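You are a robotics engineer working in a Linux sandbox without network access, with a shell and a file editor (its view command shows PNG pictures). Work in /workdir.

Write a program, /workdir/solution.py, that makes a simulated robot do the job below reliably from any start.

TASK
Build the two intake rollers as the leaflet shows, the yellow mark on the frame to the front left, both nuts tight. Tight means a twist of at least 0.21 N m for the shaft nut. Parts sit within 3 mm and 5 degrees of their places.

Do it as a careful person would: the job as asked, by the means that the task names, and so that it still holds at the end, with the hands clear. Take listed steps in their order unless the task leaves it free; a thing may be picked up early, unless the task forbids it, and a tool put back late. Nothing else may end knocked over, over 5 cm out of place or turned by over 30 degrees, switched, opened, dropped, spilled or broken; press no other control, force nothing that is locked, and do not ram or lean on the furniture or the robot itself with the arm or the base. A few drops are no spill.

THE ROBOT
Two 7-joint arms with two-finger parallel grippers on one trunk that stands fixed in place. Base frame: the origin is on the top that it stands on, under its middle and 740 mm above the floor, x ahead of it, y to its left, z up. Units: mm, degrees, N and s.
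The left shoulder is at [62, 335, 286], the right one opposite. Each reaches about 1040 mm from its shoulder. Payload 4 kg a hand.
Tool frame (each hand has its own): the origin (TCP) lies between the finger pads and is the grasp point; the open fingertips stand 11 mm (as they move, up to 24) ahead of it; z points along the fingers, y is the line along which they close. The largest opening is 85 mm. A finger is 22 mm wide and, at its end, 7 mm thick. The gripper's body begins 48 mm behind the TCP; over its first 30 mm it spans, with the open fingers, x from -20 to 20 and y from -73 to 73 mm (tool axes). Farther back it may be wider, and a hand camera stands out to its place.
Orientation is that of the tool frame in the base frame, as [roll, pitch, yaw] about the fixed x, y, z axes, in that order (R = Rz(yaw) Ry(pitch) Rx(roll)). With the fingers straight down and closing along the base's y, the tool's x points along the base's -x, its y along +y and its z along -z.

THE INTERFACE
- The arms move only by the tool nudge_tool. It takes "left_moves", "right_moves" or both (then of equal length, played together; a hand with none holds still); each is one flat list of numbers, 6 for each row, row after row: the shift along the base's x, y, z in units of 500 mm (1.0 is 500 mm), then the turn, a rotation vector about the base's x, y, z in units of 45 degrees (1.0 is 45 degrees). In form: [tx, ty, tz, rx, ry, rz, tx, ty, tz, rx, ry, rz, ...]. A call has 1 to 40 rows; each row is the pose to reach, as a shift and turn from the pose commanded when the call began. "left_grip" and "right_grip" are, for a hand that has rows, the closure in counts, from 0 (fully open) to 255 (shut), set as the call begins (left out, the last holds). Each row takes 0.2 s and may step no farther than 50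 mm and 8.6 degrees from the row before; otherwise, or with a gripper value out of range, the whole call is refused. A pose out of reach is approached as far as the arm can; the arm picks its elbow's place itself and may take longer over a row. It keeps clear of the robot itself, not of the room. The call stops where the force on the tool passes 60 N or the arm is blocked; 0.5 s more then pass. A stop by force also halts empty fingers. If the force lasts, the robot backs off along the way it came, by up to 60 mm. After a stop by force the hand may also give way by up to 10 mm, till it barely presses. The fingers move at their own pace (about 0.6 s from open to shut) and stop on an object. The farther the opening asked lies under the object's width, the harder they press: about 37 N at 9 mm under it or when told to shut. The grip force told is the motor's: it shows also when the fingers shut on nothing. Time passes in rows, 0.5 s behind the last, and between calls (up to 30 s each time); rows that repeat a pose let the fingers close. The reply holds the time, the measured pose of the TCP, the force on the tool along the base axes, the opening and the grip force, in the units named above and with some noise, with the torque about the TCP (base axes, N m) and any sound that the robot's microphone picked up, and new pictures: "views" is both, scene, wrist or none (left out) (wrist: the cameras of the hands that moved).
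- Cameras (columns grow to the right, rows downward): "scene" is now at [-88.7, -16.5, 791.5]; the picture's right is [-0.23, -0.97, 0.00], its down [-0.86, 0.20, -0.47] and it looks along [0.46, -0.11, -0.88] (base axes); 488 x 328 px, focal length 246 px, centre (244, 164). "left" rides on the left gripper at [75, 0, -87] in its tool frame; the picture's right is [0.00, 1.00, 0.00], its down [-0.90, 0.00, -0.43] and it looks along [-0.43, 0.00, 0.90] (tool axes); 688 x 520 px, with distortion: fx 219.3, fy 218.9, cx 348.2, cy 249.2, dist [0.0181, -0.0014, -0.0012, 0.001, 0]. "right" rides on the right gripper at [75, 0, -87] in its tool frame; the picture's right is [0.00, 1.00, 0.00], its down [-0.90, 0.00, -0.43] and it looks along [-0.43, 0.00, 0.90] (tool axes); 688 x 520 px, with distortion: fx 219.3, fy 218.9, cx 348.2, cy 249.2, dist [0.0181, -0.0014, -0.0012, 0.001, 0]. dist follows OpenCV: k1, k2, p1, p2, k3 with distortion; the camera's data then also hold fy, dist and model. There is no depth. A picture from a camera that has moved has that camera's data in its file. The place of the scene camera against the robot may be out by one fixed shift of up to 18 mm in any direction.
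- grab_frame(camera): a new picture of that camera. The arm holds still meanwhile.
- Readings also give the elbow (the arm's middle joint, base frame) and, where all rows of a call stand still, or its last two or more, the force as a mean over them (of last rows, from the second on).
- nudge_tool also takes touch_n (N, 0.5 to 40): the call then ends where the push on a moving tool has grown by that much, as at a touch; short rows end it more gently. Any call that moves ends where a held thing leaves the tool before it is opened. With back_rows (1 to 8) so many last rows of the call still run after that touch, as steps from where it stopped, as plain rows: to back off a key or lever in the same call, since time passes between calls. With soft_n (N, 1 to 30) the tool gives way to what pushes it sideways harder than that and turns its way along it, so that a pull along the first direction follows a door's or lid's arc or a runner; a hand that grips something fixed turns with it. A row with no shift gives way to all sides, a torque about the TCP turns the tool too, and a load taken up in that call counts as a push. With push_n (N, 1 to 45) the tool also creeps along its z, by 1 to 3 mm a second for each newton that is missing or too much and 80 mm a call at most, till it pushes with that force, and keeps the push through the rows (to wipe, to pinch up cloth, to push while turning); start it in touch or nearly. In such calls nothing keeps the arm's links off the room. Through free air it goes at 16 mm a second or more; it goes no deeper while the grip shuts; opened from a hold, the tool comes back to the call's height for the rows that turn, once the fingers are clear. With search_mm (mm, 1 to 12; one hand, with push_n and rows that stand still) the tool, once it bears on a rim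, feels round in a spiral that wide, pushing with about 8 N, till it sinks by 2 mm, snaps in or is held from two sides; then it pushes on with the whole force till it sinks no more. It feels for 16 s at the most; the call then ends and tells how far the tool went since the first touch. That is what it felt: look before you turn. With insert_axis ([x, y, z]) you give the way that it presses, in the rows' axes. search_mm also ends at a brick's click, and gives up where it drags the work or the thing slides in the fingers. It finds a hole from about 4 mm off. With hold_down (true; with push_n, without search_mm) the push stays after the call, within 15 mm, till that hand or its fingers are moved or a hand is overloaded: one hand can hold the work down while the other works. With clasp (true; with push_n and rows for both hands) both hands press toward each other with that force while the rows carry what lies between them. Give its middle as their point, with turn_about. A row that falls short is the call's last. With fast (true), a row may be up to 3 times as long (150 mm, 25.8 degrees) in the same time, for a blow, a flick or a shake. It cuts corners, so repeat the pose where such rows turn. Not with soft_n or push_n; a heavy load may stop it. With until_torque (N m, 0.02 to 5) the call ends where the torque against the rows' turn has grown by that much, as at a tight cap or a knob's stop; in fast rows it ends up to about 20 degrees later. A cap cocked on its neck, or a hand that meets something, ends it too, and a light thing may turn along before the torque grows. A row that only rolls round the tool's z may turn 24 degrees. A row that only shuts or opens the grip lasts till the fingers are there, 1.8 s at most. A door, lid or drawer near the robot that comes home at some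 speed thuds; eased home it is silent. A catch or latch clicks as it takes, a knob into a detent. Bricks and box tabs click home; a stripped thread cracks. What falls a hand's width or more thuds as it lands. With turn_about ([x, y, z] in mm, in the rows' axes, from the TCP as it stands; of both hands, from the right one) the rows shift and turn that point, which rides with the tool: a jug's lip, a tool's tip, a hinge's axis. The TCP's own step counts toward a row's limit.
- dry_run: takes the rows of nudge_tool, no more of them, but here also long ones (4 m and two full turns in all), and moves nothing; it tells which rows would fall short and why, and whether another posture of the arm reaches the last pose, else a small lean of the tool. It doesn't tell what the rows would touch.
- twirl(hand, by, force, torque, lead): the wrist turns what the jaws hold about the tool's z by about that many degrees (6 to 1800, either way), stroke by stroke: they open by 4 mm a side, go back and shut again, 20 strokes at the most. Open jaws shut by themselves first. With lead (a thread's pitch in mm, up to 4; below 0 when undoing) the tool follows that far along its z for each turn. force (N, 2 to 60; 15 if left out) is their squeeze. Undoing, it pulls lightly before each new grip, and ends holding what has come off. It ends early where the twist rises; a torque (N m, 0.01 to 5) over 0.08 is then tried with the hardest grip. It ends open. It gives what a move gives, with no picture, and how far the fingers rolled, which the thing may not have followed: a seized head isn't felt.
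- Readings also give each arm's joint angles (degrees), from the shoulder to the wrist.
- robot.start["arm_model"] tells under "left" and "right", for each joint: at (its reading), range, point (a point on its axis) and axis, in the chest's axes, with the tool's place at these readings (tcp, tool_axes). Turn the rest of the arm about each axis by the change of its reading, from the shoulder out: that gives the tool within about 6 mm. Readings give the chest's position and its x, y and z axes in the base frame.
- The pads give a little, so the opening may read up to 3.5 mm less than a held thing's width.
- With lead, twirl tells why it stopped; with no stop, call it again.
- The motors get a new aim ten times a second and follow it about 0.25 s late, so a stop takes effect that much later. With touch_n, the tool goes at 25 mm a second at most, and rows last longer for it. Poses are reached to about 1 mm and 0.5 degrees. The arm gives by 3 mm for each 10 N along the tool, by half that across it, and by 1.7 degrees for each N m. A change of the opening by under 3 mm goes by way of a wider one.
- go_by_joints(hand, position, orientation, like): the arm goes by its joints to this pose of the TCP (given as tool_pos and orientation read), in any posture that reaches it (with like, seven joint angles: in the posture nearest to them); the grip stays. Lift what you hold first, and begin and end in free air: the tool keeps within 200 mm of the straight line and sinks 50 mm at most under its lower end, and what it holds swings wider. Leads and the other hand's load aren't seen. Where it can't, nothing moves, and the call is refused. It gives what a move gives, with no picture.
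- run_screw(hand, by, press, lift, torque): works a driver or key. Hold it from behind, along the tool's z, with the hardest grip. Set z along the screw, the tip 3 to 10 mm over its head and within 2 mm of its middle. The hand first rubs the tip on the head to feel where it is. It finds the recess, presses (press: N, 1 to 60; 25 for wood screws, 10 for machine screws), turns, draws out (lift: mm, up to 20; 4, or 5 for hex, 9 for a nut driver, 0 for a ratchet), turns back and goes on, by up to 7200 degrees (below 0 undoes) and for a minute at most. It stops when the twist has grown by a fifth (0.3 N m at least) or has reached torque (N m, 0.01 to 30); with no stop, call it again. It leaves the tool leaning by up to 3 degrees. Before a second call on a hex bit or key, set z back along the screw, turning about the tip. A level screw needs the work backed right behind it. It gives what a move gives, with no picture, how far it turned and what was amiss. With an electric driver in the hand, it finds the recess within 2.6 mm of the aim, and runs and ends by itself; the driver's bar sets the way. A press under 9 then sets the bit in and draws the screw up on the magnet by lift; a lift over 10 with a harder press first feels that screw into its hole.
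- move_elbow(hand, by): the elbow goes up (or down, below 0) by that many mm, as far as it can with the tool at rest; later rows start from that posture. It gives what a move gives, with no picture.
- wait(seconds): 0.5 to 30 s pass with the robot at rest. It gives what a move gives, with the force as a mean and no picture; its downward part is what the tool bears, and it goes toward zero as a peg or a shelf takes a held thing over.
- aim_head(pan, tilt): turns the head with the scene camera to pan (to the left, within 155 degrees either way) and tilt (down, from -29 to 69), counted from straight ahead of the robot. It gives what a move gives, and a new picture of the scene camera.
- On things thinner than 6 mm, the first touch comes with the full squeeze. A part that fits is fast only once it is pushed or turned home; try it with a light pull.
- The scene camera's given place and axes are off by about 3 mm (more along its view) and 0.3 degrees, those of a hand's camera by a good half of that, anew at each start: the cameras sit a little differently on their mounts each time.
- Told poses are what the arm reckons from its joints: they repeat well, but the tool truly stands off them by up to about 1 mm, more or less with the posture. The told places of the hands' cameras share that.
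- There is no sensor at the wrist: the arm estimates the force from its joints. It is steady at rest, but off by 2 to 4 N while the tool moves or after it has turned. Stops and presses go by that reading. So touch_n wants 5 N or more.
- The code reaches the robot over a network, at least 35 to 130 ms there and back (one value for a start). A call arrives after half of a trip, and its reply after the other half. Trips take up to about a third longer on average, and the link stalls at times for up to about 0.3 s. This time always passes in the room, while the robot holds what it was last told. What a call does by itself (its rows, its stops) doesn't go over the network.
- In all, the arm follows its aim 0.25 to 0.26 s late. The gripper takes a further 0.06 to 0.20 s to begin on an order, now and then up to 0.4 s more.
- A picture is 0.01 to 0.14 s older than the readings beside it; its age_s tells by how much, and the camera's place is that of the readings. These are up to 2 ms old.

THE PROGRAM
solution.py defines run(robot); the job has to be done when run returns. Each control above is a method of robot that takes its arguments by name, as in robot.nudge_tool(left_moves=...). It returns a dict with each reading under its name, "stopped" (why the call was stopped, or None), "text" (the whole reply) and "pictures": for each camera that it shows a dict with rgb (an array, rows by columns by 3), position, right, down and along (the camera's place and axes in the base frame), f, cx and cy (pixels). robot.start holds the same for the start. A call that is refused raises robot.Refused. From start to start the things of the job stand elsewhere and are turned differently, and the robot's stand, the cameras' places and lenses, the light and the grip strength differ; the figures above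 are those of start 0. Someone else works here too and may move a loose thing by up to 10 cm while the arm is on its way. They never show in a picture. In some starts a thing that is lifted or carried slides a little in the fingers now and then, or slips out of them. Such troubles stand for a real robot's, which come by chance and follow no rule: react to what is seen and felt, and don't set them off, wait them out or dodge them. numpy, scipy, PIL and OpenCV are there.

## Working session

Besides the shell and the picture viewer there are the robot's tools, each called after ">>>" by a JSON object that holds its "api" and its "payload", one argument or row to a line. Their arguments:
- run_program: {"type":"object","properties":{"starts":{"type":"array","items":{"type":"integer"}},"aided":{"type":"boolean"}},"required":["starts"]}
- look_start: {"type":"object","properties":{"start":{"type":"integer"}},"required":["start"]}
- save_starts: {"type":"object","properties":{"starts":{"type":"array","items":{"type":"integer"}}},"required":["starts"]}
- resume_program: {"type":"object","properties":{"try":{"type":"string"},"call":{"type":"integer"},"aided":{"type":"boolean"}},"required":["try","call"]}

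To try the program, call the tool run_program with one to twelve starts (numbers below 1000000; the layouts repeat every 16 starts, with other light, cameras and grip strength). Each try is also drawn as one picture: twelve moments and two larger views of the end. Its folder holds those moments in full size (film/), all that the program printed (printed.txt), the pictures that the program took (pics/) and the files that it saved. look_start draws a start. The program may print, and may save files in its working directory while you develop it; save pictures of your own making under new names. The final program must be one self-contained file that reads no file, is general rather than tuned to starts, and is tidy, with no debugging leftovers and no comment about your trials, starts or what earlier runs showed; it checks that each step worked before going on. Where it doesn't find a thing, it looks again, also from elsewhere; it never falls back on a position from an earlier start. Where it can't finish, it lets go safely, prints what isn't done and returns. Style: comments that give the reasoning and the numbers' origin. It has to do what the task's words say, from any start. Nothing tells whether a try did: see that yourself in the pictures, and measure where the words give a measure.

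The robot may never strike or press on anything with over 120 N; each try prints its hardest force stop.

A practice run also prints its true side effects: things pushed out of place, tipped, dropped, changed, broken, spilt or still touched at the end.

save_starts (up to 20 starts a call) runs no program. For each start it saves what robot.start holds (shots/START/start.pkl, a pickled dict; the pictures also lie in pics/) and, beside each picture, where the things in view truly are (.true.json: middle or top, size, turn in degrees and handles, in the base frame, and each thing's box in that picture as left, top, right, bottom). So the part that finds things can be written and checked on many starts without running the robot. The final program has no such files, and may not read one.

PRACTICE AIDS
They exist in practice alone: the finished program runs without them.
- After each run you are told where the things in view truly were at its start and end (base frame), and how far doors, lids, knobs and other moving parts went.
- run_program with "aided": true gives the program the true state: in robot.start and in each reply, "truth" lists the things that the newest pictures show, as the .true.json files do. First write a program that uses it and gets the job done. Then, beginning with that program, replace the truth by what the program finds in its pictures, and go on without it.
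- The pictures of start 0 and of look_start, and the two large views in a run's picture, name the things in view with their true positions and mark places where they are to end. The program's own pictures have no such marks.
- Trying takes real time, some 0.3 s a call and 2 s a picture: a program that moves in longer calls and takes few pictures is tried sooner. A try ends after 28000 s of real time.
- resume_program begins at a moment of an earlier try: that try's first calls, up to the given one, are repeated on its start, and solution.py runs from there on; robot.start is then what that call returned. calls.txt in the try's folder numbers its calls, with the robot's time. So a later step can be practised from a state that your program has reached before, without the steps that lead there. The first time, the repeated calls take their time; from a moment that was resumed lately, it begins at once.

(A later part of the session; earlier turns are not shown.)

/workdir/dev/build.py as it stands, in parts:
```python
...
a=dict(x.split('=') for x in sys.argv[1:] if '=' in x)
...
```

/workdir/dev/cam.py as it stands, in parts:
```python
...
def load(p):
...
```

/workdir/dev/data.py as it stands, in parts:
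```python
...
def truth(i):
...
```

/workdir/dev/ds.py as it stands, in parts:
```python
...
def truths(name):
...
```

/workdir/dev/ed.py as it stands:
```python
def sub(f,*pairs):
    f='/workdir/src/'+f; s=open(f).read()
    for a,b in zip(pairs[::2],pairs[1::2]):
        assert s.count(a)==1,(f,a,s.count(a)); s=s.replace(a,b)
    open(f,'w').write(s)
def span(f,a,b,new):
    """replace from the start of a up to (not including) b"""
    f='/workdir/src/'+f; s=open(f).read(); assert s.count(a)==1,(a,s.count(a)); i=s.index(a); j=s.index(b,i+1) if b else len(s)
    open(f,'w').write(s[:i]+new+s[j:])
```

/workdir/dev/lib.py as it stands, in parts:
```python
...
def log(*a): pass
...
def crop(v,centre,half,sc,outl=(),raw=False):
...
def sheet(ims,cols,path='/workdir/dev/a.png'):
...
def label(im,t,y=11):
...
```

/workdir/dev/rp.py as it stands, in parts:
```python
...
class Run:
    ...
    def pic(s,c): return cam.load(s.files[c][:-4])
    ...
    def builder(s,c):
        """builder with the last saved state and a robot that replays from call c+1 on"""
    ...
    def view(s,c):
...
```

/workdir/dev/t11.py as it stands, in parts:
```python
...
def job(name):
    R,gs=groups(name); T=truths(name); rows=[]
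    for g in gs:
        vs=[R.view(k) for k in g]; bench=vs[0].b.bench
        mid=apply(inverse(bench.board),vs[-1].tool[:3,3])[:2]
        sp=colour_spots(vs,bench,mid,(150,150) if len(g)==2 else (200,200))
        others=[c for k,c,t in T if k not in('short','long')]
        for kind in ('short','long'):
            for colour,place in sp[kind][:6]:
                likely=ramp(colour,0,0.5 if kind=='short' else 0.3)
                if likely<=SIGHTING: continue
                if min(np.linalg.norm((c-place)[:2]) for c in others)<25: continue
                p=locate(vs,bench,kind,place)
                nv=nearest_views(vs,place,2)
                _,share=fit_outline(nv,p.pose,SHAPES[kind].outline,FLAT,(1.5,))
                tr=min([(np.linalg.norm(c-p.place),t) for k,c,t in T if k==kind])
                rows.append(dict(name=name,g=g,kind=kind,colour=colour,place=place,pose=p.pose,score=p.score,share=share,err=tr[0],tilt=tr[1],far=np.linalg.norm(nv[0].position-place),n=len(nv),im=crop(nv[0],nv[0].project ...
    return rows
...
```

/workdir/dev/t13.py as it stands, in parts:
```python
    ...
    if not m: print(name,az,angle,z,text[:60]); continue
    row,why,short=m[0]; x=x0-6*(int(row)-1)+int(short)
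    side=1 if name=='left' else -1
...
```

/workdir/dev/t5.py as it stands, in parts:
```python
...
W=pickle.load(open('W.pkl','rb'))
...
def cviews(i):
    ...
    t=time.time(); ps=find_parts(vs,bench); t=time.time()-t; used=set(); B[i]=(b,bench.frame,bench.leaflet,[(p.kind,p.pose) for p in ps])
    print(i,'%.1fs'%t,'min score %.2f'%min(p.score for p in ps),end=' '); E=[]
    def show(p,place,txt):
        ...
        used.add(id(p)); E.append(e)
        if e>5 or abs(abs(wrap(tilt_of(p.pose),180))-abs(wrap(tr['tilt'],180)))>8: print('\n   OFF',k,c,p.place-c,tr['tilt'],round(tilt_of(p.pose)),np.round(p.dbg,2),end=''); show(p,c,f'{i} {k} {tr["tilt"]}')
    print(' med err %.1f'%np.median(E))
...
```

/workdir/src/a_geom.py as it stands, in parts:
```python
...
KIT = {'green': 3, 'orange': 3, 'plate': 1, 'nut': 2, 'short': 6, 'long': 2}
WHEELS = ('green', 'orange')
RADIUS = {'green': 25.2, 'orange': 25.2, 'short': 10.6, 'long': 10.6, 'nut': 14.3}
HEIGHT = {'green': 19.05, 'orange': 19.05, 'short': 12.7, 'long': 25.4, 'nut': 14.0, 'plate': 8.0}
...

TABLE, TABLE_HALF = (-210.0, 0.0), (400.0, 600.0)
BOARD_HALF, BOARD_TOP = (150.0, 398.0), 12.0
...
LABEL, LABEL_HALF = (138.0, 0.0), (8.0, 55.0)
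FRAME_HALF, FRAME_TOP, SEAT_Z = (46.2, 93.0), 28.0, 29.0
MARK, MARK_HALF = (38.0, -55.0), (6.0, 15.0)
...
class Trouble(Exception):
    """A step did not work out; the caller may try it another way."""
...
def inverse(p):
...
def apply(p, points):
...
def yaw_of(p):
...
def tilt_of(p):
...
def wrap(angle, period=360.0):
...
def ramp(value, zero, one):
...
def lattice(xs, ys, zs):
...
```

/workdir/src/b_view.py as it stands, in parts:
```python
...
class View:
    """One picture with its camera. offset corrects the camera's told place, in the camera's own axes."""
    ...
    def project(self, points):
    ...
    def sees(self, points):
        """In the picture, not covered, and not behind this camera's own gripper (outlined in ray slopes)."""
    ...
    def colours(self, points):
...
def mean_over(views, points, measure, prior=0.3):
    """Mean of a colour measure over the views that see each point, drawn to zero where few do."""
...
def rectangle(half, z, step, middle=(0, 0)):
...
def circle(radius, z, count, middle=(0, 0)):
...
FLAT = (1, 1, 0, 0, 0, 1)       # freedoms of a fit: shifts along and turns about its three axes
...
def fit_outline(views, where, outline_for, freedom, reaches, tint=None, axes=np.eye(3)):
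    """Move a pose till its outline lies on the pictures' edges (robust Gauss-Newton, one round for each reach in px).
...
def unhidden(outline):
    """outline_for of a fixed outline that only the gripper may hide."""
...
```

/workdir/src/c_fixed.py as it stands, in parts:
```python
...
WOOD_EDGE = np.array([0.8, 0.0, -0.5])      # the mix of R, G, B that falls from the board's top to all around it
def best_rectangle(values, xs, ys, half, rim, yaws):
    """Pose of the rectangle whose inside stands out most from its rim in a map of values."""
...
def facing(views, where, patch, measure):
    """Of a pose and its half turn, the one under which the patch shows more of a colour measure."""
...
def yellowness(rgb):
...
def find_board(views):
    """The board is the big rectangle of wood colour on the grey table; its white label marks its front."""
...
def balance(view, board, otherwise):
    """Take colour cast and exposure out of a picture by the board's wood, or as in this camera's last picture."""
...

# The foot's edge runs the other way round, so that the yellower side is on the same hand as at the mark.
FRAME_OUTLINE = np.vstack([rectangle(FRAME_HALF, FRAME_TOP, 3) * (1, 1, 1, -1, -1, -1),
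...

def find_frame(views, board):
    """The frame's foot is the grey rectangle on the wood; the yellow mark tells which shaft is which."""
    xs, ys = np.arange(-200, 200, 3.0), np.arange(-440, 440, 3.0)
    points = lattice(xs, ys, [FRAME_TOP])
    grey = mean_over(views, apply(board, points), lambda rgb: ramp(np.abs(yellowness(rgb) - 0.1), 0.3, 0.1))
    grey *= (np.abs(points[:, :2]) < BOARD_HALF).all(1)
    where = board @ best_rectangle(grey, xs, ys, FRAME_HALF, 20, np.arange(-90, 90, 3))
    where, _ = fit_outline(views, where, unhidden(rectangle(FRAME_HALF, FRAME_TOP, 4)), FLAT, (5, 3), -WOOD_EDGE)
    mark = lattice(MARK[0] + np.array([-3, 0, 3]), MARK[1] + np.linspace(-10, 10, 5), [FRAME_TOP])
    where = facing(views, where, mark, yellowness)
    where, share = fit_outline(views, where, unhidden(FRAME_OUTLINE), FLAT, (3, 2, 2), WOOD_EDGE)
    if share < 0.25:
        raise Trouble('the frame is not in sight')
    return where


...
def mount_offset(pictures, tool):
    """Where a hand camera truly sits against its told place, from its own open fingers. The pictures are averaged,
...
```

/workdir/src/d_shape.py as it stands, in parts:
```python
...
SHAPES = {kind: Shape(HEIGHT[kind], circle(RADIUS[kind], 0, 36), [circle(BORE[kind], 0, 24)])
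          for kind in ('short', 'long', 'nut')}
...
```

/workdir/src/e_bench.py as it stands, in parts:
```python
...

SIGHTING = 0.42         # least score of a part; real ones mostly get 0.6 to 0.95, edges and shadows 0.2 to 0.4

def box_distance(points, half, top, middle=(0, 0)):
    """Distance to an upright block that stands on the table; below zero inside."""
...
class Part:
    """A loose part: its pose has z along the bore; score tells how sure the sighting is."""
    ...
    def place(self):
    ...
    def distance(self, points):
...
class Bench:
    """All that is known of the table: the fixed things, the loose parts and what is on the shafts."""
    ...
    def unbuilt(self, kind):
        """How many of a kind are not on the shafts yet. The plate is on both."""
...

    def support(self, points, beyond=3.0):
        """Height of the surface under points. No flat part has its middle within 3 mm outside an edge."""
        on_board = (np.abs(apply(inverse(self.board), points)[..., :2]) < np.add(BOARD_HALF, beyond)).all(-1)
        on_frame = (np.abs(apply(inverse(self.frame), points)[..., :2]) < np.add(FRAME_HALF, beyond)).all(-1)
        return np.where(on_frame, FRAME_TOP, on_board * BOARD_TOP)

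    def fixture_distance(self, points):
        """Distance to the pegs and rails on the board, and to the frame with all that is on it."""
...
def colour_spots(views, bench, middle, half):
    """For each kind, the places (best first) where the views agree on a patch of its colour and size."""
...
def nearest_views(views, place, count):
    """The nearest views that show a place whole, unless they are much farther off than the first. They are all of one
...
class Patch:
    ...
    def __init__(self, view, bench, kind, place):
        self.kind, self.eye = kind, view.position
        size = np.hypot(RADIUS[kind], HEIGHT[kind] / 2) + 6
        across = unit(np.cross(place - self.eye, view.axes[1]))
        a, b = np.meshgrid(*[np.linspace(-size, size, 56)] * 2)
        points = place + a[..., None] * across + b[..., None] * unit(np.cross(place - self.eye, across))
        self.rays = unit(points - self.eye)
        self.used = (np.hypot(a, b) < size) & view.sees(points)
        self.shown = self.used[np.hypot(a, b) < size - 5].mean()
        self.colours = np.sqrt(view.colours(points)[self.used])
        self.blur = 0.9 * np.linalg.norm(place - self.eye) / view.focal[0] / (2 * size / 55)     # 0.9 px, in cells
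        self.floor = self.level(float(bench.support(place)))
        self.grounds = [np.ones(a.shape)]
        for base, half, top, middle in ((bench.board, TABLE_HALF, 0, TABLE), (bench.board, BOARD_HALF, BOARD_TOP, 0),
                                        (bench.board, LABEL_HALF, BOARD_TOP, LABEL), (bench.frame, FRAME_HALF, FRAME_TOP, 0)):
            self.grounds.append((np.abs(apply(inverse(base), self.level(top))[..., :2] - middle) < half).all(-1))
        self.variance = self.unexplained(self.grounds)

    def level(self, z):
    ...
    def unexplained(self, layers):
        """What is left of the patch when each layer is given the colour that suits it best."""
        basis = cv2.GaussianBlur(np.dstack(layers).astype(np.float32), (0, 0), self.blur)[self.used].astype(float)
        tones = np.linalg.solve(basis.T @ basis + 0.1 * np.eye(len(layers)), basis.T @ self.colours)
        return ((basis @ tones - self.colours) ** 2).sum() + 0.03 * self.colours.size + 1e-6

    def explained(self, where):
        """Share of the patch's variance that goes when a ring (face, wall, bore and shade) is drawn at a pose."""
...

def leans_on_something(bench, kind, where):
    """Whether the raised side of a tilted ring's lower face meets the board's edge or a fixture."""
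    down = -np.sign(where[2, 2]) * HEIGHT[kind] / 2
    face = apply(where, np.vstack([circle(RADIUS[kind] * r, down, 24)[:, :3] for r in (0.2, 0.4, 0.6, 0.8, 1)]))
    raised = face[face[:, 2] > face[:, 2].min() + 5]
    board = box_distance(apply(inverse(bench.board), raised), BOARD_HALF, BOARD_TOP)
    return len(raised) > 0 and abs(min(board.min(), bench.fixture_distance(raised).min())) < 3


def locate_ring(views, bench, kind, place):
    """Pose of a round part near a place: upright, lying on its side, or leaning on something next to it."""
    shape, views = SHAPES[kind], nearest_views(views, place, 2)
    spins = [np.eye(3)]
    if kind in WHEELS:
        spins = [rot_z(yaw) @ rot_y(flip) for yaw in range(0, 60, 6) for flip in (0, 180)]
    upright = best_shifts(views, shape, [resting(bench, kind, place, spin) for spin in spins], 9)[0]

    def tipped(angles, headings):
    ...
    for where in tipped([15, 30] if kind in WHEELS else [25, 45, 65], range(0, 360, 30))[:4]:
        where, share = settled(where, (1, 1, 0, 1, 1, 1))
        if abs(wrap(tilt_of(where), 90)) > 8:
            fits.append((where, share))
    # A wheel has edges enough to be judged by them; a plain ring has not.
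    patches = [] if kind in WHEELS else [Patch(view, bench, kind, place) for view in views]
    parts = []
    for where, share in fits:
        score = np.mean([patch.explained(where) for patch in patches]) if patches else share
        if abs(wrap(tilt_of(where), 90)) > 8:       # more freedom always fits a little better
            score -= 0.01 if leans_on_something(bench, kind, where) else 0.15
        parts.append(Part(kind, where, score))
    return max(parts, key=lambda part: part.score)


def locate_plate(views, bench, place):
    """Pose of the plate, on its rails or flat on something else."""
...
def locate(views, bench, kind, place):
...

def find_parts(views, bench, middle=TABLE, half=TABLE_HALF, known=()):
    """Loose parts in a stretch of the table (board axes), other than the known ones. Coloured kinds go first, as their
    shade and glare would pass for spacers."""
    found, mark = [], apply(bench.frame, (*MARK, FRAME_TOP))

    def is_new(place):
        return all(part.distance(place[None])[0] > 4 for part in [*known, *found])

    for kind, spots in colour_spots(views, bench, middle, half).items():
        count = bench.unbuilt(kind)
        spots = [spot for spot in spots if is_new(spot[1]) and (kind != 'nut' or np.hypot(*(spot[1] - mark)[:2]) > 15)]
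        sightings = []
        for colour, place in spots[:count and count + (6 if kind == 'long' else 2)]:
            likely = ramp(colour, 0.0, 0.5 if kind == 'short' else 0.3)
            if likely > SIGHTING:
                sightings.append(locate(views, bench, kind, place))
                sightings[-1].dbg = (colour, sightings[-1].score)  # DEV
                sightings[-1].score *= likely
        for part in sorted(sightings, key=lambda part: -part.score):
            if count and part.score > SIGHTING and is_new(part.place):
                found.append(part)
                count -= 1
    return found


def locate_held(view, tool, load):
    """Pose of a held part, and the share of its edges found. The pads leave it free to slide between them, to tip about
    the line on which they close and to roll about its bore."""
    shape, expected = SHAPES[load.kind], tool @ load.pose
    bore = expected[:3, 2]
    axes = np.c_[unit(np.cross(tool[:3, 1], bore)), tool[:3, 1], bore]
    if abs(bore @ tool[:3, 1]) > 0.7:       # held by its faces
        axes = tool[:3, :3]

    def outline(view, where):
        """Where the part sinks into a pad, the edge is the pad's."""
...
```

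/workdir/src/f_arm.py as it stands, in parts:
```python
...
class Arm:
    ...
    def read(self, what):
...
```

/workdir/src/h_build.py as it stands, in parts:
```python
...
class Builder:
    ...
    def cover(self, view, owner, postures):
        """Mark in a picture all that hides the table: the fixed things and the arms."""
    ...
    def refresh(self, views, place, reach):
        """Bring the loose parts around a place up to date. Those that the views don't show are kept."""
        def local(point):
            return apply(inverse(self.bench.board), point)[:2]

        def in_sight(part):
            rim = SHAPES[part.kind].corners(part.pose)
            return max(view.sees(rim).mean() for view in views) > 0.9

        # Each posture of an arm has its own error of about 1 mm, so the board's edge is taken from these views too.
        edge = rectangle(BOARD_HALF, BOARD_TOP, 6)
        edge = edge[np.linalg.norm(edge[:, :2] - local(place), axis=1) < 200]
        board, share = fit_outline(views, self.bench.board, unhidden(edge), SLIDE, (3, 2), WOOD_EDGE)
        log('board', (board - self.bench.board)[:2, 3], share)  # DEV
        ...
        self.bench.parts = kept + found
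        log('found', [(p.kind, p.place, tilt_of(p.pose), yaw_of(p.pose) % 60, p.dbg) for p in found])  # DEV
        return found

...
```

```bash
cd /workdir/dev && sed -i 's/short by (\\d+) mm/short by ([\\d.]+) mm/; s/+int(short)/+float(short)/' t13.py && python3 t13.py; grep skip ../runs/019_start4/log.txt
```

```text
left hand would fall short: row 33, 34, 35, 36, 37, 38, 39, 40 (row 33: the arm would meet the robot's body; short by 5.0 mm and 0.0 degrees; no clear posture reaches the last pose from here)
l 225 38 30 x-60 = 83.0  the robot's body | room 2 [11. 25. 24.]
l 225 38 120 x-60 = 92.0  the robot's body | room 11 [11. 25. 24.]
l 225 38 228 x-60 = 90.0  the other arm | room 9 [11. 25. 24.]
l 270 38 30 x-60 = 112.0  the robot's body | room 9 [ -0.  42. -55.]
l 270 38 120 x-60 = 112.0  the robot's body | room 9 [  0.  42. -55.]
l 270 38 228 x-60 = 125.0  the other arm | room 21 [ -0.  42. -55.]
l 0 38 30 x-60 = 307.0  the other arm | room 7 [  -0.   -0. -309.]
l 0 38 120 x-60 = 284.0  the other arm | room 29 [   0.    0. -310.]
l 0 38 228 x-60 = 305.0  the other arm | room 120 [  -0.    0. -205.]
r 0 0 30 x-60 = 227.0 joint 4 at its end (1 is at th | room 126 [  -0.   -0. -309.]
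r 0 0 120 x-60 = 190.0 joint 4 at its end (1 is at th | room 95 [  -0.    0. -155.]
r 0 0 228 x-60 = 107.0  the robot's body | room 37 [  -0.   -0. -112.]
r 90 0 30 x-60 = 228.0 joint 4 at its end (1 is at th | room 110 [  0. -46. -82.]
r 90 0 120 x-60 = 190.0 joint 4 at its end (1 is at th | room 72 [  0. -46. -82.]
r 90 0 228 x-60 = 122.0  the robot's body | room 11 [ -0. -42. -55.]
r 270 0 30 x-60 = 229.0 joint 4, 7 at its end (1 is at | room 111 [ -0.  46. -82.]
r 270 0 120 x-60 = 190.0 joint 4 at its end (1 is at th | room 72 [  0.  46. -82.]
r 270 0 228 x-60 = 120.0  the robot's body | room 9 [  0.  42. -55.]
r 90 38 30 x-60 = 140.0 joint 4, 5 at its end (1 is at | room 35 [ -0. -42. -55.]
r 90 38 120 x-60 = 115.0 joint 4, 5 at its end (1 is at | room 11 [  0. -42. -55.]
r 90 38 228 x-60 = 113.0  the robot's body | room 10 [ -0. -42. -55.]
r 135 38 30 x-60 = 85.0  the robot's body | room 4 [ 11. -25.  24.]
r 135 38 120 x-60 = 93.0  the robot's body | room 12 [ 11. -25.  24.]
r 135 38 228 x-60 = 89.0  the robot's body | room 8 [ 11. -25.  24.]
r 180 38 30 x-60 = 76.0  the robot's body | room -3 [  84.    0. -107.]
r 180 38 120 x-60 = 80.0  the robot's body | room 1 [  84.   -0. -107.]
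r 180 38 228 x-60 = 108.0  the robot's body | room 40 [11. 18. 24.]
r 225 38 30 x-60 = 83.0  the robot's body | room 2 [11. 25. 24.]
r 225 38 120 x-60 = 92.0  the robot's body | room 11 [11. 25. 24.]
r 225 38 228 x-60 = 83.0  the robot's body | room 2 [11. 25. 24.]
r 270 38 30 x-60 = 149.0 joint 4, 7 at its end (1 is at | room 43 [ -0.  46. -82.]
r 270 38 120 x-60 = 121.0 joint 4, 7 at its end (1 is at | room 17 [  0.  42. -55.]
r 270 38 228 x-60 = 107.0  the robot's body | room 4 [ -0.  42. -55.]
skip 0 0 no hand finds a clear way to it
skip 90 0 no hand finds a clear way to it
skip 180 0 no hand finds a clear way to it
skip 270 0 no hand finds a clear way to it
skip 90 38 no hand finds a clear way to it
skip 135 38 no hand finds a clear way to it
skip 180 38 no hand finds a clear way to it
skip 180 0 no hand finds a clear way to it
skip 0 38 no hand finds a clear way to it
```

```bash
cd /workdir/dev; grep -h -B1 "left the tool" ../runs/*/log.txt | cut -c1-220; cat > t14.py <<'E'
from rp import *
ims=[]
for s in (20,21,22,23,24,25,26,27):
    R=Run(f'017_start{s}'); cs=sorted(R.files)[:8]; vs=[]
    for h in ('left','right'):
        k=[c for c in cs if R.calls[c][1]['camera']==h]; b=R.builder(k[-1]); arm=b.arms[h=='right']
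        off=mount_offset([R.pic(c) for c in k],arm.tool); vs+=[View(R.pic(c),off,85,h) for c in k]
    board=find_board(vs)
    for v in vs: balance(v,board,np.ones(3))
    xs, ys = np.arange(-200, 200, 3.0), np.arange(-440, 440, 3.0)
    points = lattice(xs, ys, [FRAME_TOP])
    grey = mean_over(vs, apply(board, points), lambda rgb: ramp(np.abs(yellowness(rgb) - 0.1), 0.3, 0.1))
    grey *= (np.abs(points[:, :2]) < BOARD_HALF).all(1)
    w=best_rectangle(grey, xs, ys, FRAME_HALF, 20, np.arange(-90, 90, 3))
    P=apply(board,lattice([-45,5],[-10,0,10],[28]))
    print(s,w[:2,3],yaw_of(w),np.array([yellowness(v.colours(P)).mean() for v in vs if v.sees(P).all()]))
    if s==22:
        ims=[crop(v,v.project(apply(board,(-20,0,28))),70,2) for v in vs]
sheet(ims,4)
E
python3 t14.py
```

```text
#70 t138 nudge left 2 [0.0 0.0 0.0 0.0 0.0 0.0] {'left_grip': 132} -> [326.6 -326.7 39.5] F [0.2 -1.2 2.5] op 50.00
#71 t141 nudge left 9 [-0.1 -0.2 188.5 -0.0 -0.5 -0.2]  -> [326.6 -326.7 227.5] F [1.8 -2.9 -0.8] op 40.80 heard: thud stopped in row 9 (left hand): the held thing left the tool; the commanded pose is now the measured on
20 [-20.  -2.] 0.0 [0.08 0.21 0.07 0.05 0.06 0.08]
21 [-20.   1.] 0.0 [0.11 0.23 0.08 0.06 0.06 0.09]
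22 [-20.   1.] 0.0 [0.08 0.19 0.07 0.06 0.07 0.11]
23 [-20.  -2.] 0.0 [0.16 0.22 0.05 0.06 0.1  0.15]
24 [-20.  -2.] 0.0 [0.14 0.07 0.05 0.05 0.17 0.19]
25 [-20.   1.] 0.0 [0.08 0.2  0.07 0.06 0.07 0.09]
26 [-20.   1.] -3.0000000000000004 [0.07 0.21 0.05 0.05 0.06 0.11]
27 [-20.   1.] 0.0 [0.09 0.21 0.07 0.05 0.04 0.09]
```

View /workdir/dev/a.png

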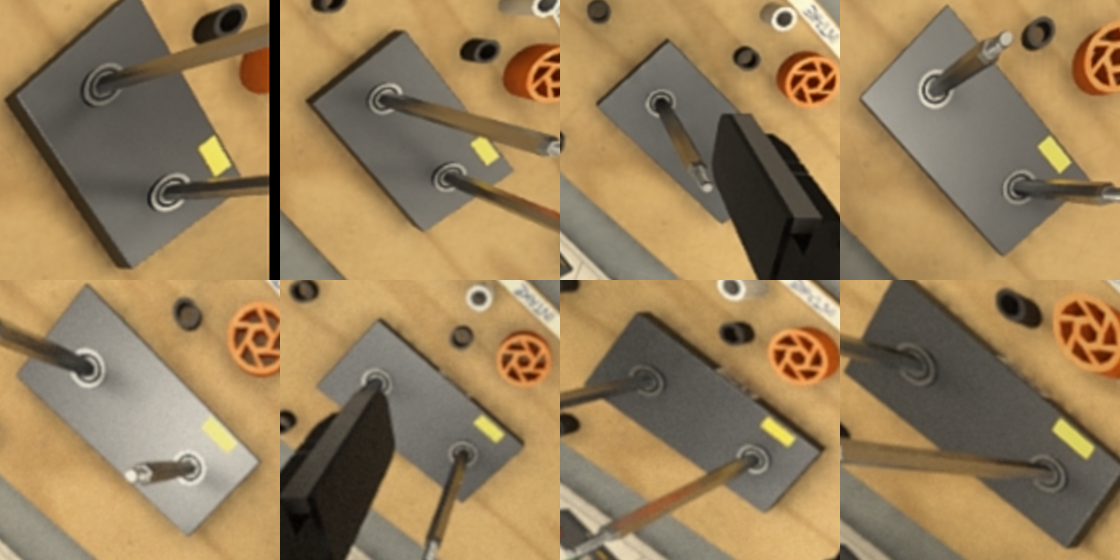

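```bash
cd /workdir/dev && python3 - <<'E'
from ed import *
span('c_fixed.py',"# The foot's edge runs","def find_frame",'''def frame_outline(view, where):
    """The silhouette of the frame's foot: the lower edge of the walls that face the camera, the upper of the others."""
    rows = rectangle(FRAME_HALF, FRAME_TOP, 3)
    sight = apply(inverse(where), view.position) - rows[:, :3]
    rows[sight[:, 0] * rows[:, 4] > sight[:, 1] * rows[:, 3], 2] = BOARD_TOP
    return unhidden(rows)(view, where)


''')
span('c_fixed.py',"    where, _ = fit_outline(views, where, unhidden(rectangle(FRAME_HALF","SHEET = ",'''    where, share = fit_outline(views, where, frame_outline, FLAT, (5, 3, 2, 2), -WOOD_EDGE)
    log('frame', share)  # DEV
    if share < 0.15:
        raise Trouble('the frame is not in sight')
    mark = lattice(MARK[0] + np.array([-3, 0, 3]), MARK[1] + np.linspace(-10, 10, 5), [FRAME_TOP])
    return facing(views, where, mark, yellowness)


''')
E
cat > t14.py <<'E'
from rp import *
import lib
lib.log=lambda *a: print('%.2f'%a[1],end=' ')
S={}
for name in [f'013_start{i}' for i in range(4)]+[f'017_start{s}' for s in (20,21,22,23,24,25,26,27)]:
    R=Run(name); cs=sorted(R.files)[:8]; vs=[]
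    for h in ('left','right'):
        k=[c for c in cs if R.calls[c][1]['camera']==h]; b=R.builder(k[-1]); arm=b.arms[h=='right']
        off=mount_offset([R.pic(c) for c in k],arm.tool); vs+=[View(R.pic(c),off,85,h) for c in k]
    board=find_board(vs)
    for v in vs: balance(v,board,np.ones(3))
    f=find_frame(vs,board); c,u,v=data.board(int(name.split('start')[1]))
    print(name,(f[:3,3]-(c-20*u))[:2],round(wrap(yaw_of(f)-yaw_of(board)),2),(f-R.states[-1][1]['bench']['frame'])[:2,3] if R.states else '', (R.states[0][1]['bench']['frame']-R.states[-1][1]['bench']['frame'])[:2,3] if R.states else '', fit_outline(vs, board, unhidden(rectangle(BOARD_HALF, BOARD_TOP, 12)), FLAT, (2,), WOOD_EDGE)[1])
E
python3 t14.py
```

```text
0.55 013_start0 [-2.27  2.28] -0.05 [-3.15  1.77] [-1.84  0.65] 0.5546335024442717
0.53 013_start1 [ 1.63 -0.95] -0.39 [ 0.19 -0.72] [ 0.51 -0.82] 0.5453868089265893
0.51 013_start2 [-0.98 -1.3 ] 0.31 [-1.31 -0.8 ] [-0.51 -0.8 ] 0.576282522707512
0.58 013_start3 [-1.44 -0.56] 0.06 [-1.39 -1.59] [-0.86 -1.8 ] 0.6245760043181507
0.52 017_start20 [-0.4   1.68] -0.1 [-0.23  0.81] [-0.01  1.16] 0.5668447808590886
0.48 017_start21 [-0.78  1.3 ] -0.14 [-0.83  1.45] [-1.42  1.27] 0.55161396326456
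0.52 017_start22 [-0.79  0.28] -0.08   0.4733694819492862
0.69 017_start23 [-1.4   0.45] 0.09 [-1.13  0.42] [-1.14  0.37] 0.5903436576871525
0.54 017_start24 [-1.6  -0.81] -0.04 [-1.61 -1.85] [-1.1  -1.53] 0.6384458768601812
0.55 017_start25 [-0.89  0.67] -0.05 [-2.01  0.37] [-1.55 -0.37] 0.5631178831920313
0.49 017_start26 [-0.96  0.01] -0.04 [-0.81 -0.69] [-1.5   0.17] 0.45118511249292975
0.57 017_start27 [-0.12  0.2 ] -0.01 [-0.85  0.3 ] [-0.66  0.24] 0.6746859379105233
```

```bash
cd /workdir/dev && python3 - <<'E'
from ed import *
span('e_bench.py',"        self.grounds = [np.ones(a.shape)]","        self.variance =",'''        # The flat things behind it. Their edges come as several bands, for walls, shade and the error of their place.
        self.grounds = [np.ones(a.shape)]
        for base, half, middle, heights in ((bench.board, TABLE_HALF, TABLE, (0,)),
                                            (bench.board, BOARD_HALF, 0, (BOARD_TOP, 0)),
                                            (bench.board, LABEL_HALF, LABEL, (BOARD_TOP,)),
                                            (bench.frame, FRAME_HALF, 0, (FRAME_TOP, 20, BOARD_TOP))):
            beyond = [(np.abs(apply(inverse(base), self.level(z))[..., :2] - middle) - half).max(-1) for z in heights]
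            bands = [beyond[0] < -1.2, np.min(beyond, 0) < -1.2, np.min(beyond, 0) < 1.2]
            self.grounds += [band for band in bands if 0 < band.mean() < 1]
''')
span('e_bench.py',"def leans_on_something","def locate_ring",'''def leans_on_something(bench, kind, where):
    """Whether a tilted ring meets the board's edge or a fixture as high up as their tops are, 9 mm at least."""
    half = HEIGHT[kind] / 2
    rings = [(r, -np.sign(where[2, 2]) * half) for r in (0.2, 0.4, 0.6, 0.8)] + [(1, z) for z in (-half, 0, half)]
    skin = apply(where, np.vstack([circle(RADIUS[kind] * r, z, 24)[:, :3] for r, z in rings]))
    foot = skin[skin[:, 2].argmin()]
    raised = skin[(skin[:, 2] > foot[2] + 8) & ((skin - where[:3, 3])[:, :2] @ (foot - where[:3, 3])[:2] < 0)]
    board = box_distance(apply(inverse(bench.board), raised), BOARD_HALF, BOARD_TOP)
    steep = 2 * RADIUS[kind] * np.sqrt(1 - where[2, 2] ** 2) > 8
    return steep and len(raised) > 0 and abs(min(board.min(), bench.fixture_distance(raised).min())) < 3


''')
sub('e_bench.py',"""        score = np.mean([patch.explained(where) for patch in patches]) if patches else share
""","""        score = np.mean([patch.explained(where) for patch in patches]) if patches else share
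        ALLFITS.append((where, score, share, leans_on_something(bench, kind, where) if abs(wrap(tilt_of(where), 90)) > 8 else None))  # DEV
""","def locate_ring(","ALLFITS = []  # DEV\ndef locate_ring(")
s=open('t11.py').read()
s=s.replace("p=locate(vs","ALLFITS.clear(); p=locate(vs").replace("dict(name=name,","dict(fits=list(ALLFITS),true=min([c for k,c,t in T if k==kind],key=lambda c:np.linalg.norm(c-p.place)),name=name,")
s=s.replace("for kind in ('short','long'):","for kind in ('short','long','nut'):").replace("if min(np.linalg.norm((c-place)","if kind!='nut' and min(np.linalg.norm((c-place)").replace("T=truths(name);","T=truths(name)+[('nut',p['pose'][:3,3],0) for p in R.states[0][1]['parts'] if p['kind']=='nut'];")
open('t11.py','w').write(s)
E
time OMP_NUM_THREADS=1 OPENBLAS_NUM_THREADS=1 python3 t11.py
cat > t15.py <<'E'
from lib import *
rows=pickle.load(open('rows.pkl','rb'))
def ev(w,pen,pen2,show=False):
    bad=[];S={k:([],[]) for k in('short','long','nut')}
    for r in rows:
        def sc(f): return max(f[1],0)**(1-w)*f[2]**w-(0 if f[3] is None else pen if f[3] else pen2)
        f=max(r['fits'],key=sc); r['best']=f; r['sc']=sc(f)*ramp(r['colour'],0,0.5 if r['kind']=='short' else 0.3)
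        true=np.linalg.norm(f[0][:3,3]-r['true'])<9; r['ok']=true
        S[r['kind']][int(true)].append(r['sc'])
        if true and abs(abs(wrap(tilt_of(f[0]),180))-abs(wrap(r['tilt'],180)))>9: bad.append(r)
    print(w,pen,'bad tilt',len(bad),'near',sum(r['n']==2 and r['far']<230 for r in bad),{k:('F',np.sort(v[0])[[-10,-3,-2]],'T',np.percentile(v[1],[3,10,50])) for k,v in S.items()})
    return bad
for w in (0,0.15,0.3,0.5):
    for pen in (0.01,0.03): ev(w,pen,0.15)
bad=ev(0.35,0.02,0.15)
def tile(r): return label(label(r['im'].copy(),'%s %s %d n%d'%(r['kind'][0],r['name'][-2:],r['g'][0],r['n'])),'%.2f %d/%d'%(r['sc'],tilt_of(r['best'][0]),r['tilt']),92)
F=sorted([r for r in rows if not r['ok']],key=lambda r:-r['sc'])[:26]; Tr=sorted([r for r in rows if r['ok']],key=lambda r:r['sc'])[:39]
sheet([tile(r) for r in F+Tr+bad],13)
E
python3 t15.py
```

```text
multiprocessing.pool.RemoteTraceback: 
"""
Traceback (most recent call last):
  File "/workdir/dev/t11.py", line 15, in job
    ALLFITS.clear(); p=locate(vs,bench,kind,place)
                       ~~~~~~^^^^^^^^^^^^^^^^^^^^^
  File "/workdir/src/e_bench.py", line 306, in locate
    return locate_plate(views, bench, place) if kind == 'plate' else locate_ring(views, bench, kind, place)
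                                                                     ~~~~~~~~~~~^^^^^^^^^^^^^^^^^^^^^^^^^^^
  File "/workdir/src/e_bench.py", line 279, in locate_ring
    patches = [] if kind in WHEELS else [Patch(view, bench, kind, place) for view in views]
                                         ~~~~~^^^^^^^^^^^^^^^^^^^^^^^^^^
  File "/workdir/src/e_bench.py", line 208, in __init__
    self.variance = self.unexplained(self.grounds)
                    ~~~~~~~~~~~~~~~~^^^^^^^^^^^^^^
  File "/workdir/src/e_bench.py", line 216, in unexplained
    tones = np.linalg.solve(basis.T @ basis + 0.1 * np.eye(len(layers)), basis.T @ self.colours)
ValueError: solve1: Input operand 1 has a mismatch in its core dimension 0, with gufunc signature (m,m),(m)->(m) (size 3 is different from 1)
"""

The above exception was the direct cause of the following exception:

Traceback (most recent call last):
  File "/workdir/dev/t11.py", line 23, in <module>
    with Pool(2) as P: rows=sum(P.map(job,NAMES,1),[])
                                ~~~~~^^^^^^^^^^^^^
ValueError: solve1: Input operand 1 has a mismatch in its core dimension 0, with gufunc signature (m,m),(m)->(m) (size 3 is different from 1)

real	0m3.006s
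user	0m5.255s
sys	0m0.144s
Traceback (most recent call last):
  File "/workdir/dev/t15.py", line 14, in <module>
    for pen in (0.01,0.03): ev(w,pen,0.15)
                            ~~^^^^^^^^^^^^
  File "/workdir/dev/t15.py", line 7, in ev
    f=max(r['fits'],key=sc); r['best']=f; r['sc']=sc(f)*ramp(r['colour'],0,0.5 if r['kind']=='short' else 0.3)
          ~^^^^^^^^
KeyError: 'fits'
```

View /workdir/dev/a.png

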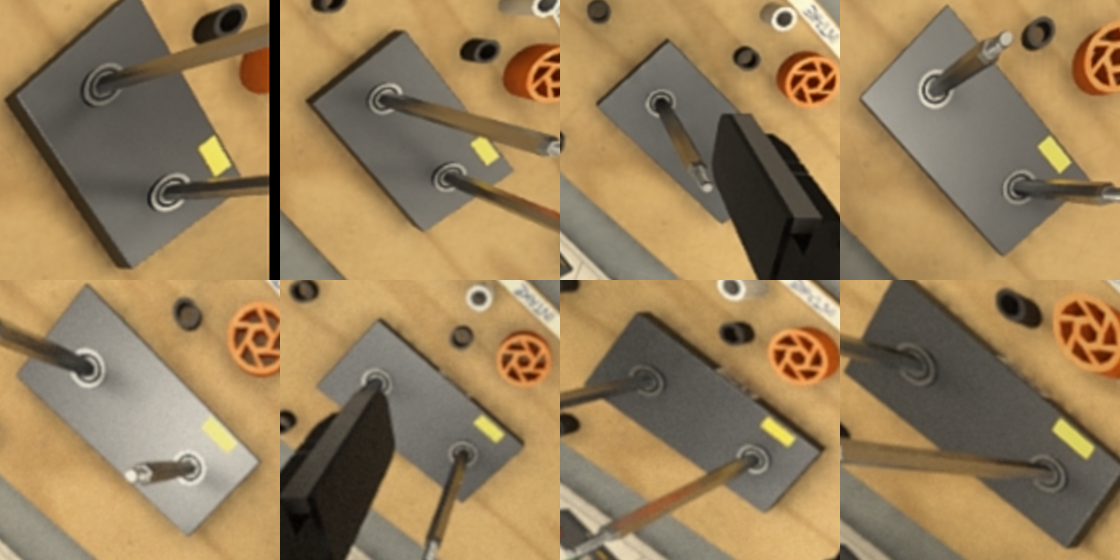

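```bash
cd /workdir/dev && python3 - <<'E'
from ed import *
sub('e_bench.py',"        basis = cv2.GaussianBlur(np.dstack(layers).astype(np.float32), (0, 0), self.blur)[self.used].astype(float)\n",
"        blurred = cv2.GaussianBlur(np.dstack(layers).astype(np.float32), (0, 0), self.blur)\n        basis = np.atleast_3d(blurred)[self.used].astype(float)\n")
E
export OMP_NUM_THREADS=1 OPENBLAS_NUM_THREADS=1; python3 t11.py && python3 t15.py
```

```text
1333
0 0.01 bad tilt 8 near 0 {'short': ('F', array([0.62, 0.72, 0.72]), 'T', array([0.36, 0.7 , 0.94])), 'long': ('F', array([0.63, 0.74, 0.82]), 'T', array([0.57, 0.76, 0.89])), 'nut': ('F', array([0.52, 0.58, 0.6 ]), 'T', array([0.56, 0.77, 0.89]))}
0 0.03 bad tilt 8 near 0 {'short': ('F', array([0.62, 0.72, 0.72]), 'T', array([0.36, 0.7 , 0.94])), 'long': ('F', array([0.63, 0.72, 0.8 ]), 'T', array([0.57, 0.76, 0.89])), 'nut': ('F', array([0.51, 0.58, 0.6 ]), 'T', array([0.56, 0.77, 0.89]))}
0.15 0.01 bad tilt 8 near 0 {'short': ('F', array([0.57, 0.65, 0.65]), 'T', array([0.38, 0.69, 0.91])), 'long': ('F', array([0.57, 0.67, 0.78]), 'T', array([0.6 , 0.75, 0.87])), 'nut': ('F', array([0.5 , 0.54, 0.55]), 'T', array([0.58, 0.74, 0.86]))}
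0.15 0.03 bad tilt 8 near 0 {'short': ('F', array([0.57, 0.65, 0.65]), 'T', array([0.38, 0.69, 0.91])), 'long': ('F', array([0.55, 0.65, 0.76]), 'T', array([0.6 , 0.75, 0.87])), 'nut': ('F', array([0.5 , 0.54, 0.55]), 'T', array([0.58, 0.74, 0.86]))}
0.3 0.01 bad tilt 7 near 0 {'short': ('F', array([0.53, 0.59, 0.6 ]), 'T', array([0.41, 0.69, 0.88])), 'long': ('F', array([0.54, 0.6 , 0.74]), 'T', array([0.59, 0.75, 0.85])), 'nut': ('F', array([0.49, 0.51, 0.52]), 'T', array([0.59, 0.71, 0.83]))}
0.3 0.03 bad tilt 5 near 0 {'short': ('F', array([0.53, 0.59, 0.6 ]), 'T', array([0.41, 0.68, 0.88])), 'long': ('F', array([0.54, 0.58, 0.72]), 'T', array([0.59, 0.75, 0.85])), 'nut': ('F', array([0.49, 0.51, 0.52]), 'T', array([0.59, 0.71, 0.83]))}
0.5 0.01 bad tilt 7 near 0 {'short': ('F', array([0.51, 0.57, 0.57]), 'T', array([0.4 , 0.7 , 0.85])), 'long': ('F', array([0.54, 0.61, 0.68]), 'T', array([0.54, 0.73, 0.81])), 'nut': ('F', array([0.46, 0.51, 0.55]), 'T', array([0.61, 0.71, 0.8 ]))}
0.5 0.03 bad tilt 5 near 0 {'short': ('F', array([0.51, 0.57, 0.57]), 'T', array([0.4 , 0.7 , 0.85])), 'long': ('F', array([0.54, 0.59, 0.66]), 'T', array([0.54, 0.73, 0.81])), 'nut': ('F', array([0.46, 0.51, 0.55]), 'T', array([0.6 , 0.71, 0.8 ]))}
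0.35 0.02 bad tilt 5 near 0 {'short': ('F', array([0.52, 0.58, 0.58]), 'T', array([0.41, 0.68, 0.87])), 'long': ('F', array([0.54, 0.58, 0.71]), 'T', array([0.58, 0.75, 0.84])), 'nut': ('F', array([0.47, 0.52, 0.52]), 'T', array([0.6 , 0.71, 0.82]))}
```

View /workdir/dev/a.png

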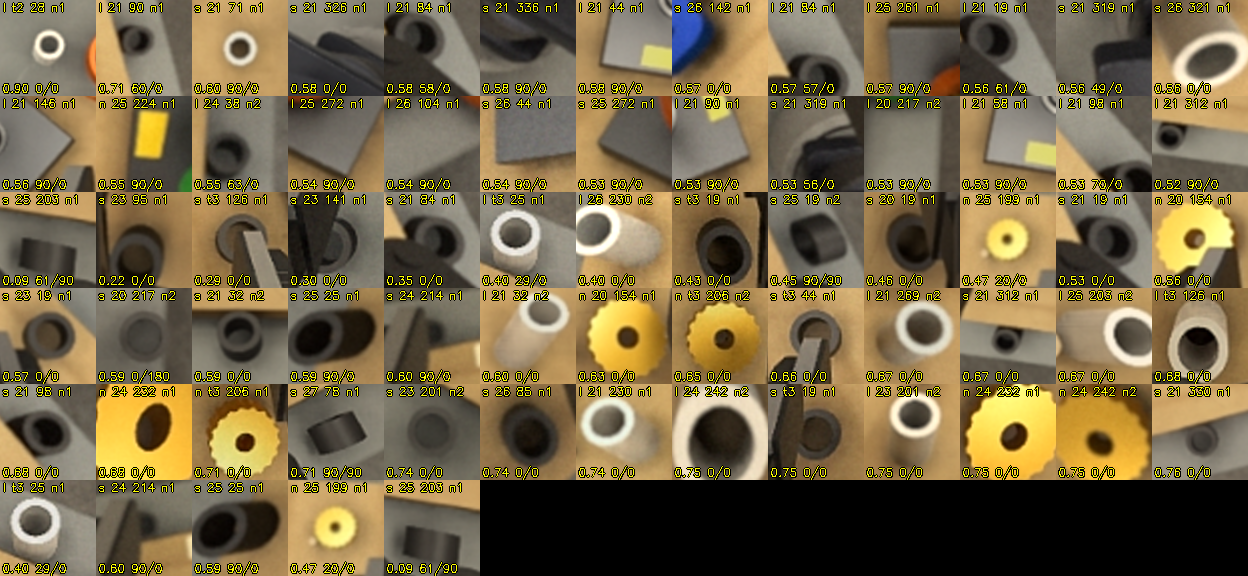

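```bash
cd /workdir/dev && python3 - <<'E'
from ed import *
sub('a_geom.py',"(-210.0, 0.0), (400.0, 600.0)","(-209.0, 0.0), (396.0, 595.0)")
sub('e_bench.py',"ALLFITS = []  # DEV\n","",
"SIGHTING = 0.42         # least score of a part; real ones mostly get 0.6 to 0.95, edges and shadows 0.2 to 0.4",
"SIGHTING = 0.55         # least score of a part; in plain view one gets 0.7 to 0.95, a corner or a shadow up to 0.55")
span('e_bench.py',"        score = np.mean([patch.explained","        parts.append(Part(kind, where, score))",'''        explained = np.mean([patch.explained(where) for patch in patches]) if patches else share
        score = np.cbrt(max(explained, 0) ** 2 * share)
        if abs(wrap(tilt_of(where), 90)) > 8:       # more freedom always fits a little better
            score -= 0.02 if leans_on_something(bench, kind, where) else 0.15
''')
span('e_bench.py',"def find_parts(","def locate_held",'''def find_parts(views, bench, middle=TABLE, half=TABLE_HALF, known=(), expected=()):
    """Loose parts in a stretch of the table (board axes), other than the known ones. The places of expected ones are
    tried whatever their colour. Coloured kinds go first, as their shade and glare would pass for spacers."""
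    found, mark = [], apply(bench.frame, (*MARK, FRAME_TOP))
    spots = colour_spots(views, bench, middle, half)

    def is_new(place):
        return all(part.distance(place[None])[0] > 6 for part in [*known, *found])

    def sightings(kind):
        for part in expected:
            if part.kind == kind:
                again = locate(views, bench, kind, part.place)
                again.score += 0.08 * (np.linalg.norm(again.place - part.place) < 6)
                yield again
        fresh = [spot for spot in spots[kind] if is_new(spot[1]) and (kind != 'nut' or np.hypot(*(spot[1] - mark)[:2]) > 15)]
        for colour, place in fresh[:bench.unbuilt(kind) + (6 if kind == 'long' else 2)]:
            likely = ramp(colour, 0.0, 0.45 if kind == 'short' else 0.25)
            if likely > SIGHTING:
                part = locate(views, bench, kind, place)
                part.score *= likely
                yield part

    for kinds in (WHEELS, ('plate',), ('nut',), ('short', 'long')):
        parts = [part for kind in kinds if bench.unbuilt(kind) for part in sightings(kind)]
        for part in sorted(parts, key=lambda part: -part.score):
            if part.score > SIGHTING and is_new(part.place):
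                found.append(part)
    return bench.likeliest(found)


''')
sub('e_bench.py',"    def support(self",'''    def likeliest(self, parts):
        """Of some sightings, the best: no more of a kind than can still be loose."""
        parts = sorted(parts, key=lambda part: -part.score)
        return [part for kind in KIT for part in [part for part in parts if part.kind == kind][:self.unbuilt(kind)]]

    def support(self''')
sub('h_build.py',", p.dbg)",", p.score)")
s=open('t5.py').read().replace("np.round(p.dbg,2)","round(p.score,2)").replace("'min score %.2f'%min(p.score for p in ps)","len(ps),[(p.kind,round(float(p.score),2)) for p in ps if p.score<0.68]"); open('t5.py','w').write(s)
E
python3 t5.py "range(16)"
```

```text
0 5.8s 17 [('short', 0.64)]  med err 2.3
1 5.7s 17 []  med err 1.7
2 5.6s 16 [('green', 0.66), ('orange', 0.65), ('orange', 0.63)] 
   MISS plate [ 495. -265.   26.] 0 med err 1.8
3 5.1s 17 []  med err 1.5
4 5.7s 17 [('green', 0.66), ('orange', 0.66), ('orange', 0.59), ('plate', 0.56)] 
   MISS plate [ 233. -255.   26.] 0 med err 2.0
   FALSE plate [ 215.47 -240.06   26.  ] 0.56
5 5.5s 17 [('orange', 0.68), ('orange', 0.67)] 
   OFF short [800.  83.  18.] [-1.8   5.4   0.35] 0 0 0.76 med err 2.2
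6 5.5s 17 [('green', 0.67), ('green', 0.65), ('orange', 0.67), ('orange', 0.67), ('plate', 0.56)]  med err 1.4
7 5.8s 17 []  med err 1.3
8 5.7s 17 [('green', 0.57), ('orange', 0.6), ('long', 0.67)] 
   OFF nut [425. 240.  19.] [-0.97  1.63  4.94] 0 24 0.76 med err 2.7
9 5.3s 17 [('green', 0.68), ('orange', 0.65), ('plate', 0.57)]  med err 1.5
10 5.8s 17 [('green', 0.66), ('orange', 0.66), ('orange', 0.61)]  med err 1.1
11 5.7s 17 []  med err 1.1
12 5.3s 17 [('green', 0.63), ('green', 0.63), ('plate', 0.62)]  med err 0.9
13 6.0s 17 [] 
   OFF short [355. 433.  12.] [-0.1   0.12  0.33] 41 55 0.81 med err 1.4
   FALSE short [685.48 121.23   6.35] 0.79
14 6.1s 17 [('green', 0.65)]  med err 1.6
15 6.1s 17 []  med err 1.1
```

```bash
cd /workdir/dev && cat > t16.py <<'E'
from t5 import *
ims=[]
for i in (2,4,6,9):
    vs=cviews(i); b=find_board(vs)
    for v in vs: balance(v,b,np.ones(3))
    bench=Bench(b,find_frame(vs,b),W[i][2])
    for v in vs: bench.cover(v)
    c=np.array([t for t in data.truth(i) if t['name']=='side plate'][0]['centre'])
    sp=colour_spots(vs,bench,TABLE,TABLE_HALF)['plate']
    p=locate_plate(vs,bench,sp[0][1]); print(i,[(round(s,2),q-c) for s,q in sp],p.place-c,p.score)
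    nv=nearest_views(vs,sp[0][1],3)
    for v in (nv*3)[:3]: ims.append(label(crop(v,v.project(c),55,3,[(v.project(apply(p.pose,SHAPES['plate'].outline(v,p.pose)[:,:3])),(255,0,0))]),str(i)))
sheet(ims,4)
E
python3 t16.py
```

```text
2 [(np.float64(0.45), array([27.77, -3.8 , -4.  ]))] [-0.72 -1.08  0.  ] 0.5369209084252587
4 [(np.float64(0.48), array([-22.02,  17.84,  -4.  ]))] [-17.53  14.94   0.  ] 0.5570658606088409
6 [(np.float64(0.46), array([ 19.12, -21.15,  -4.  ]))] [ 3.9  -1.91  0.  ] 0.5648327923867437
9 [(np.float64(0.45), array([-18.73,  21.04,  -4.  ]))] [0.37 1.43 0.  ] 0.5698566719188761
```

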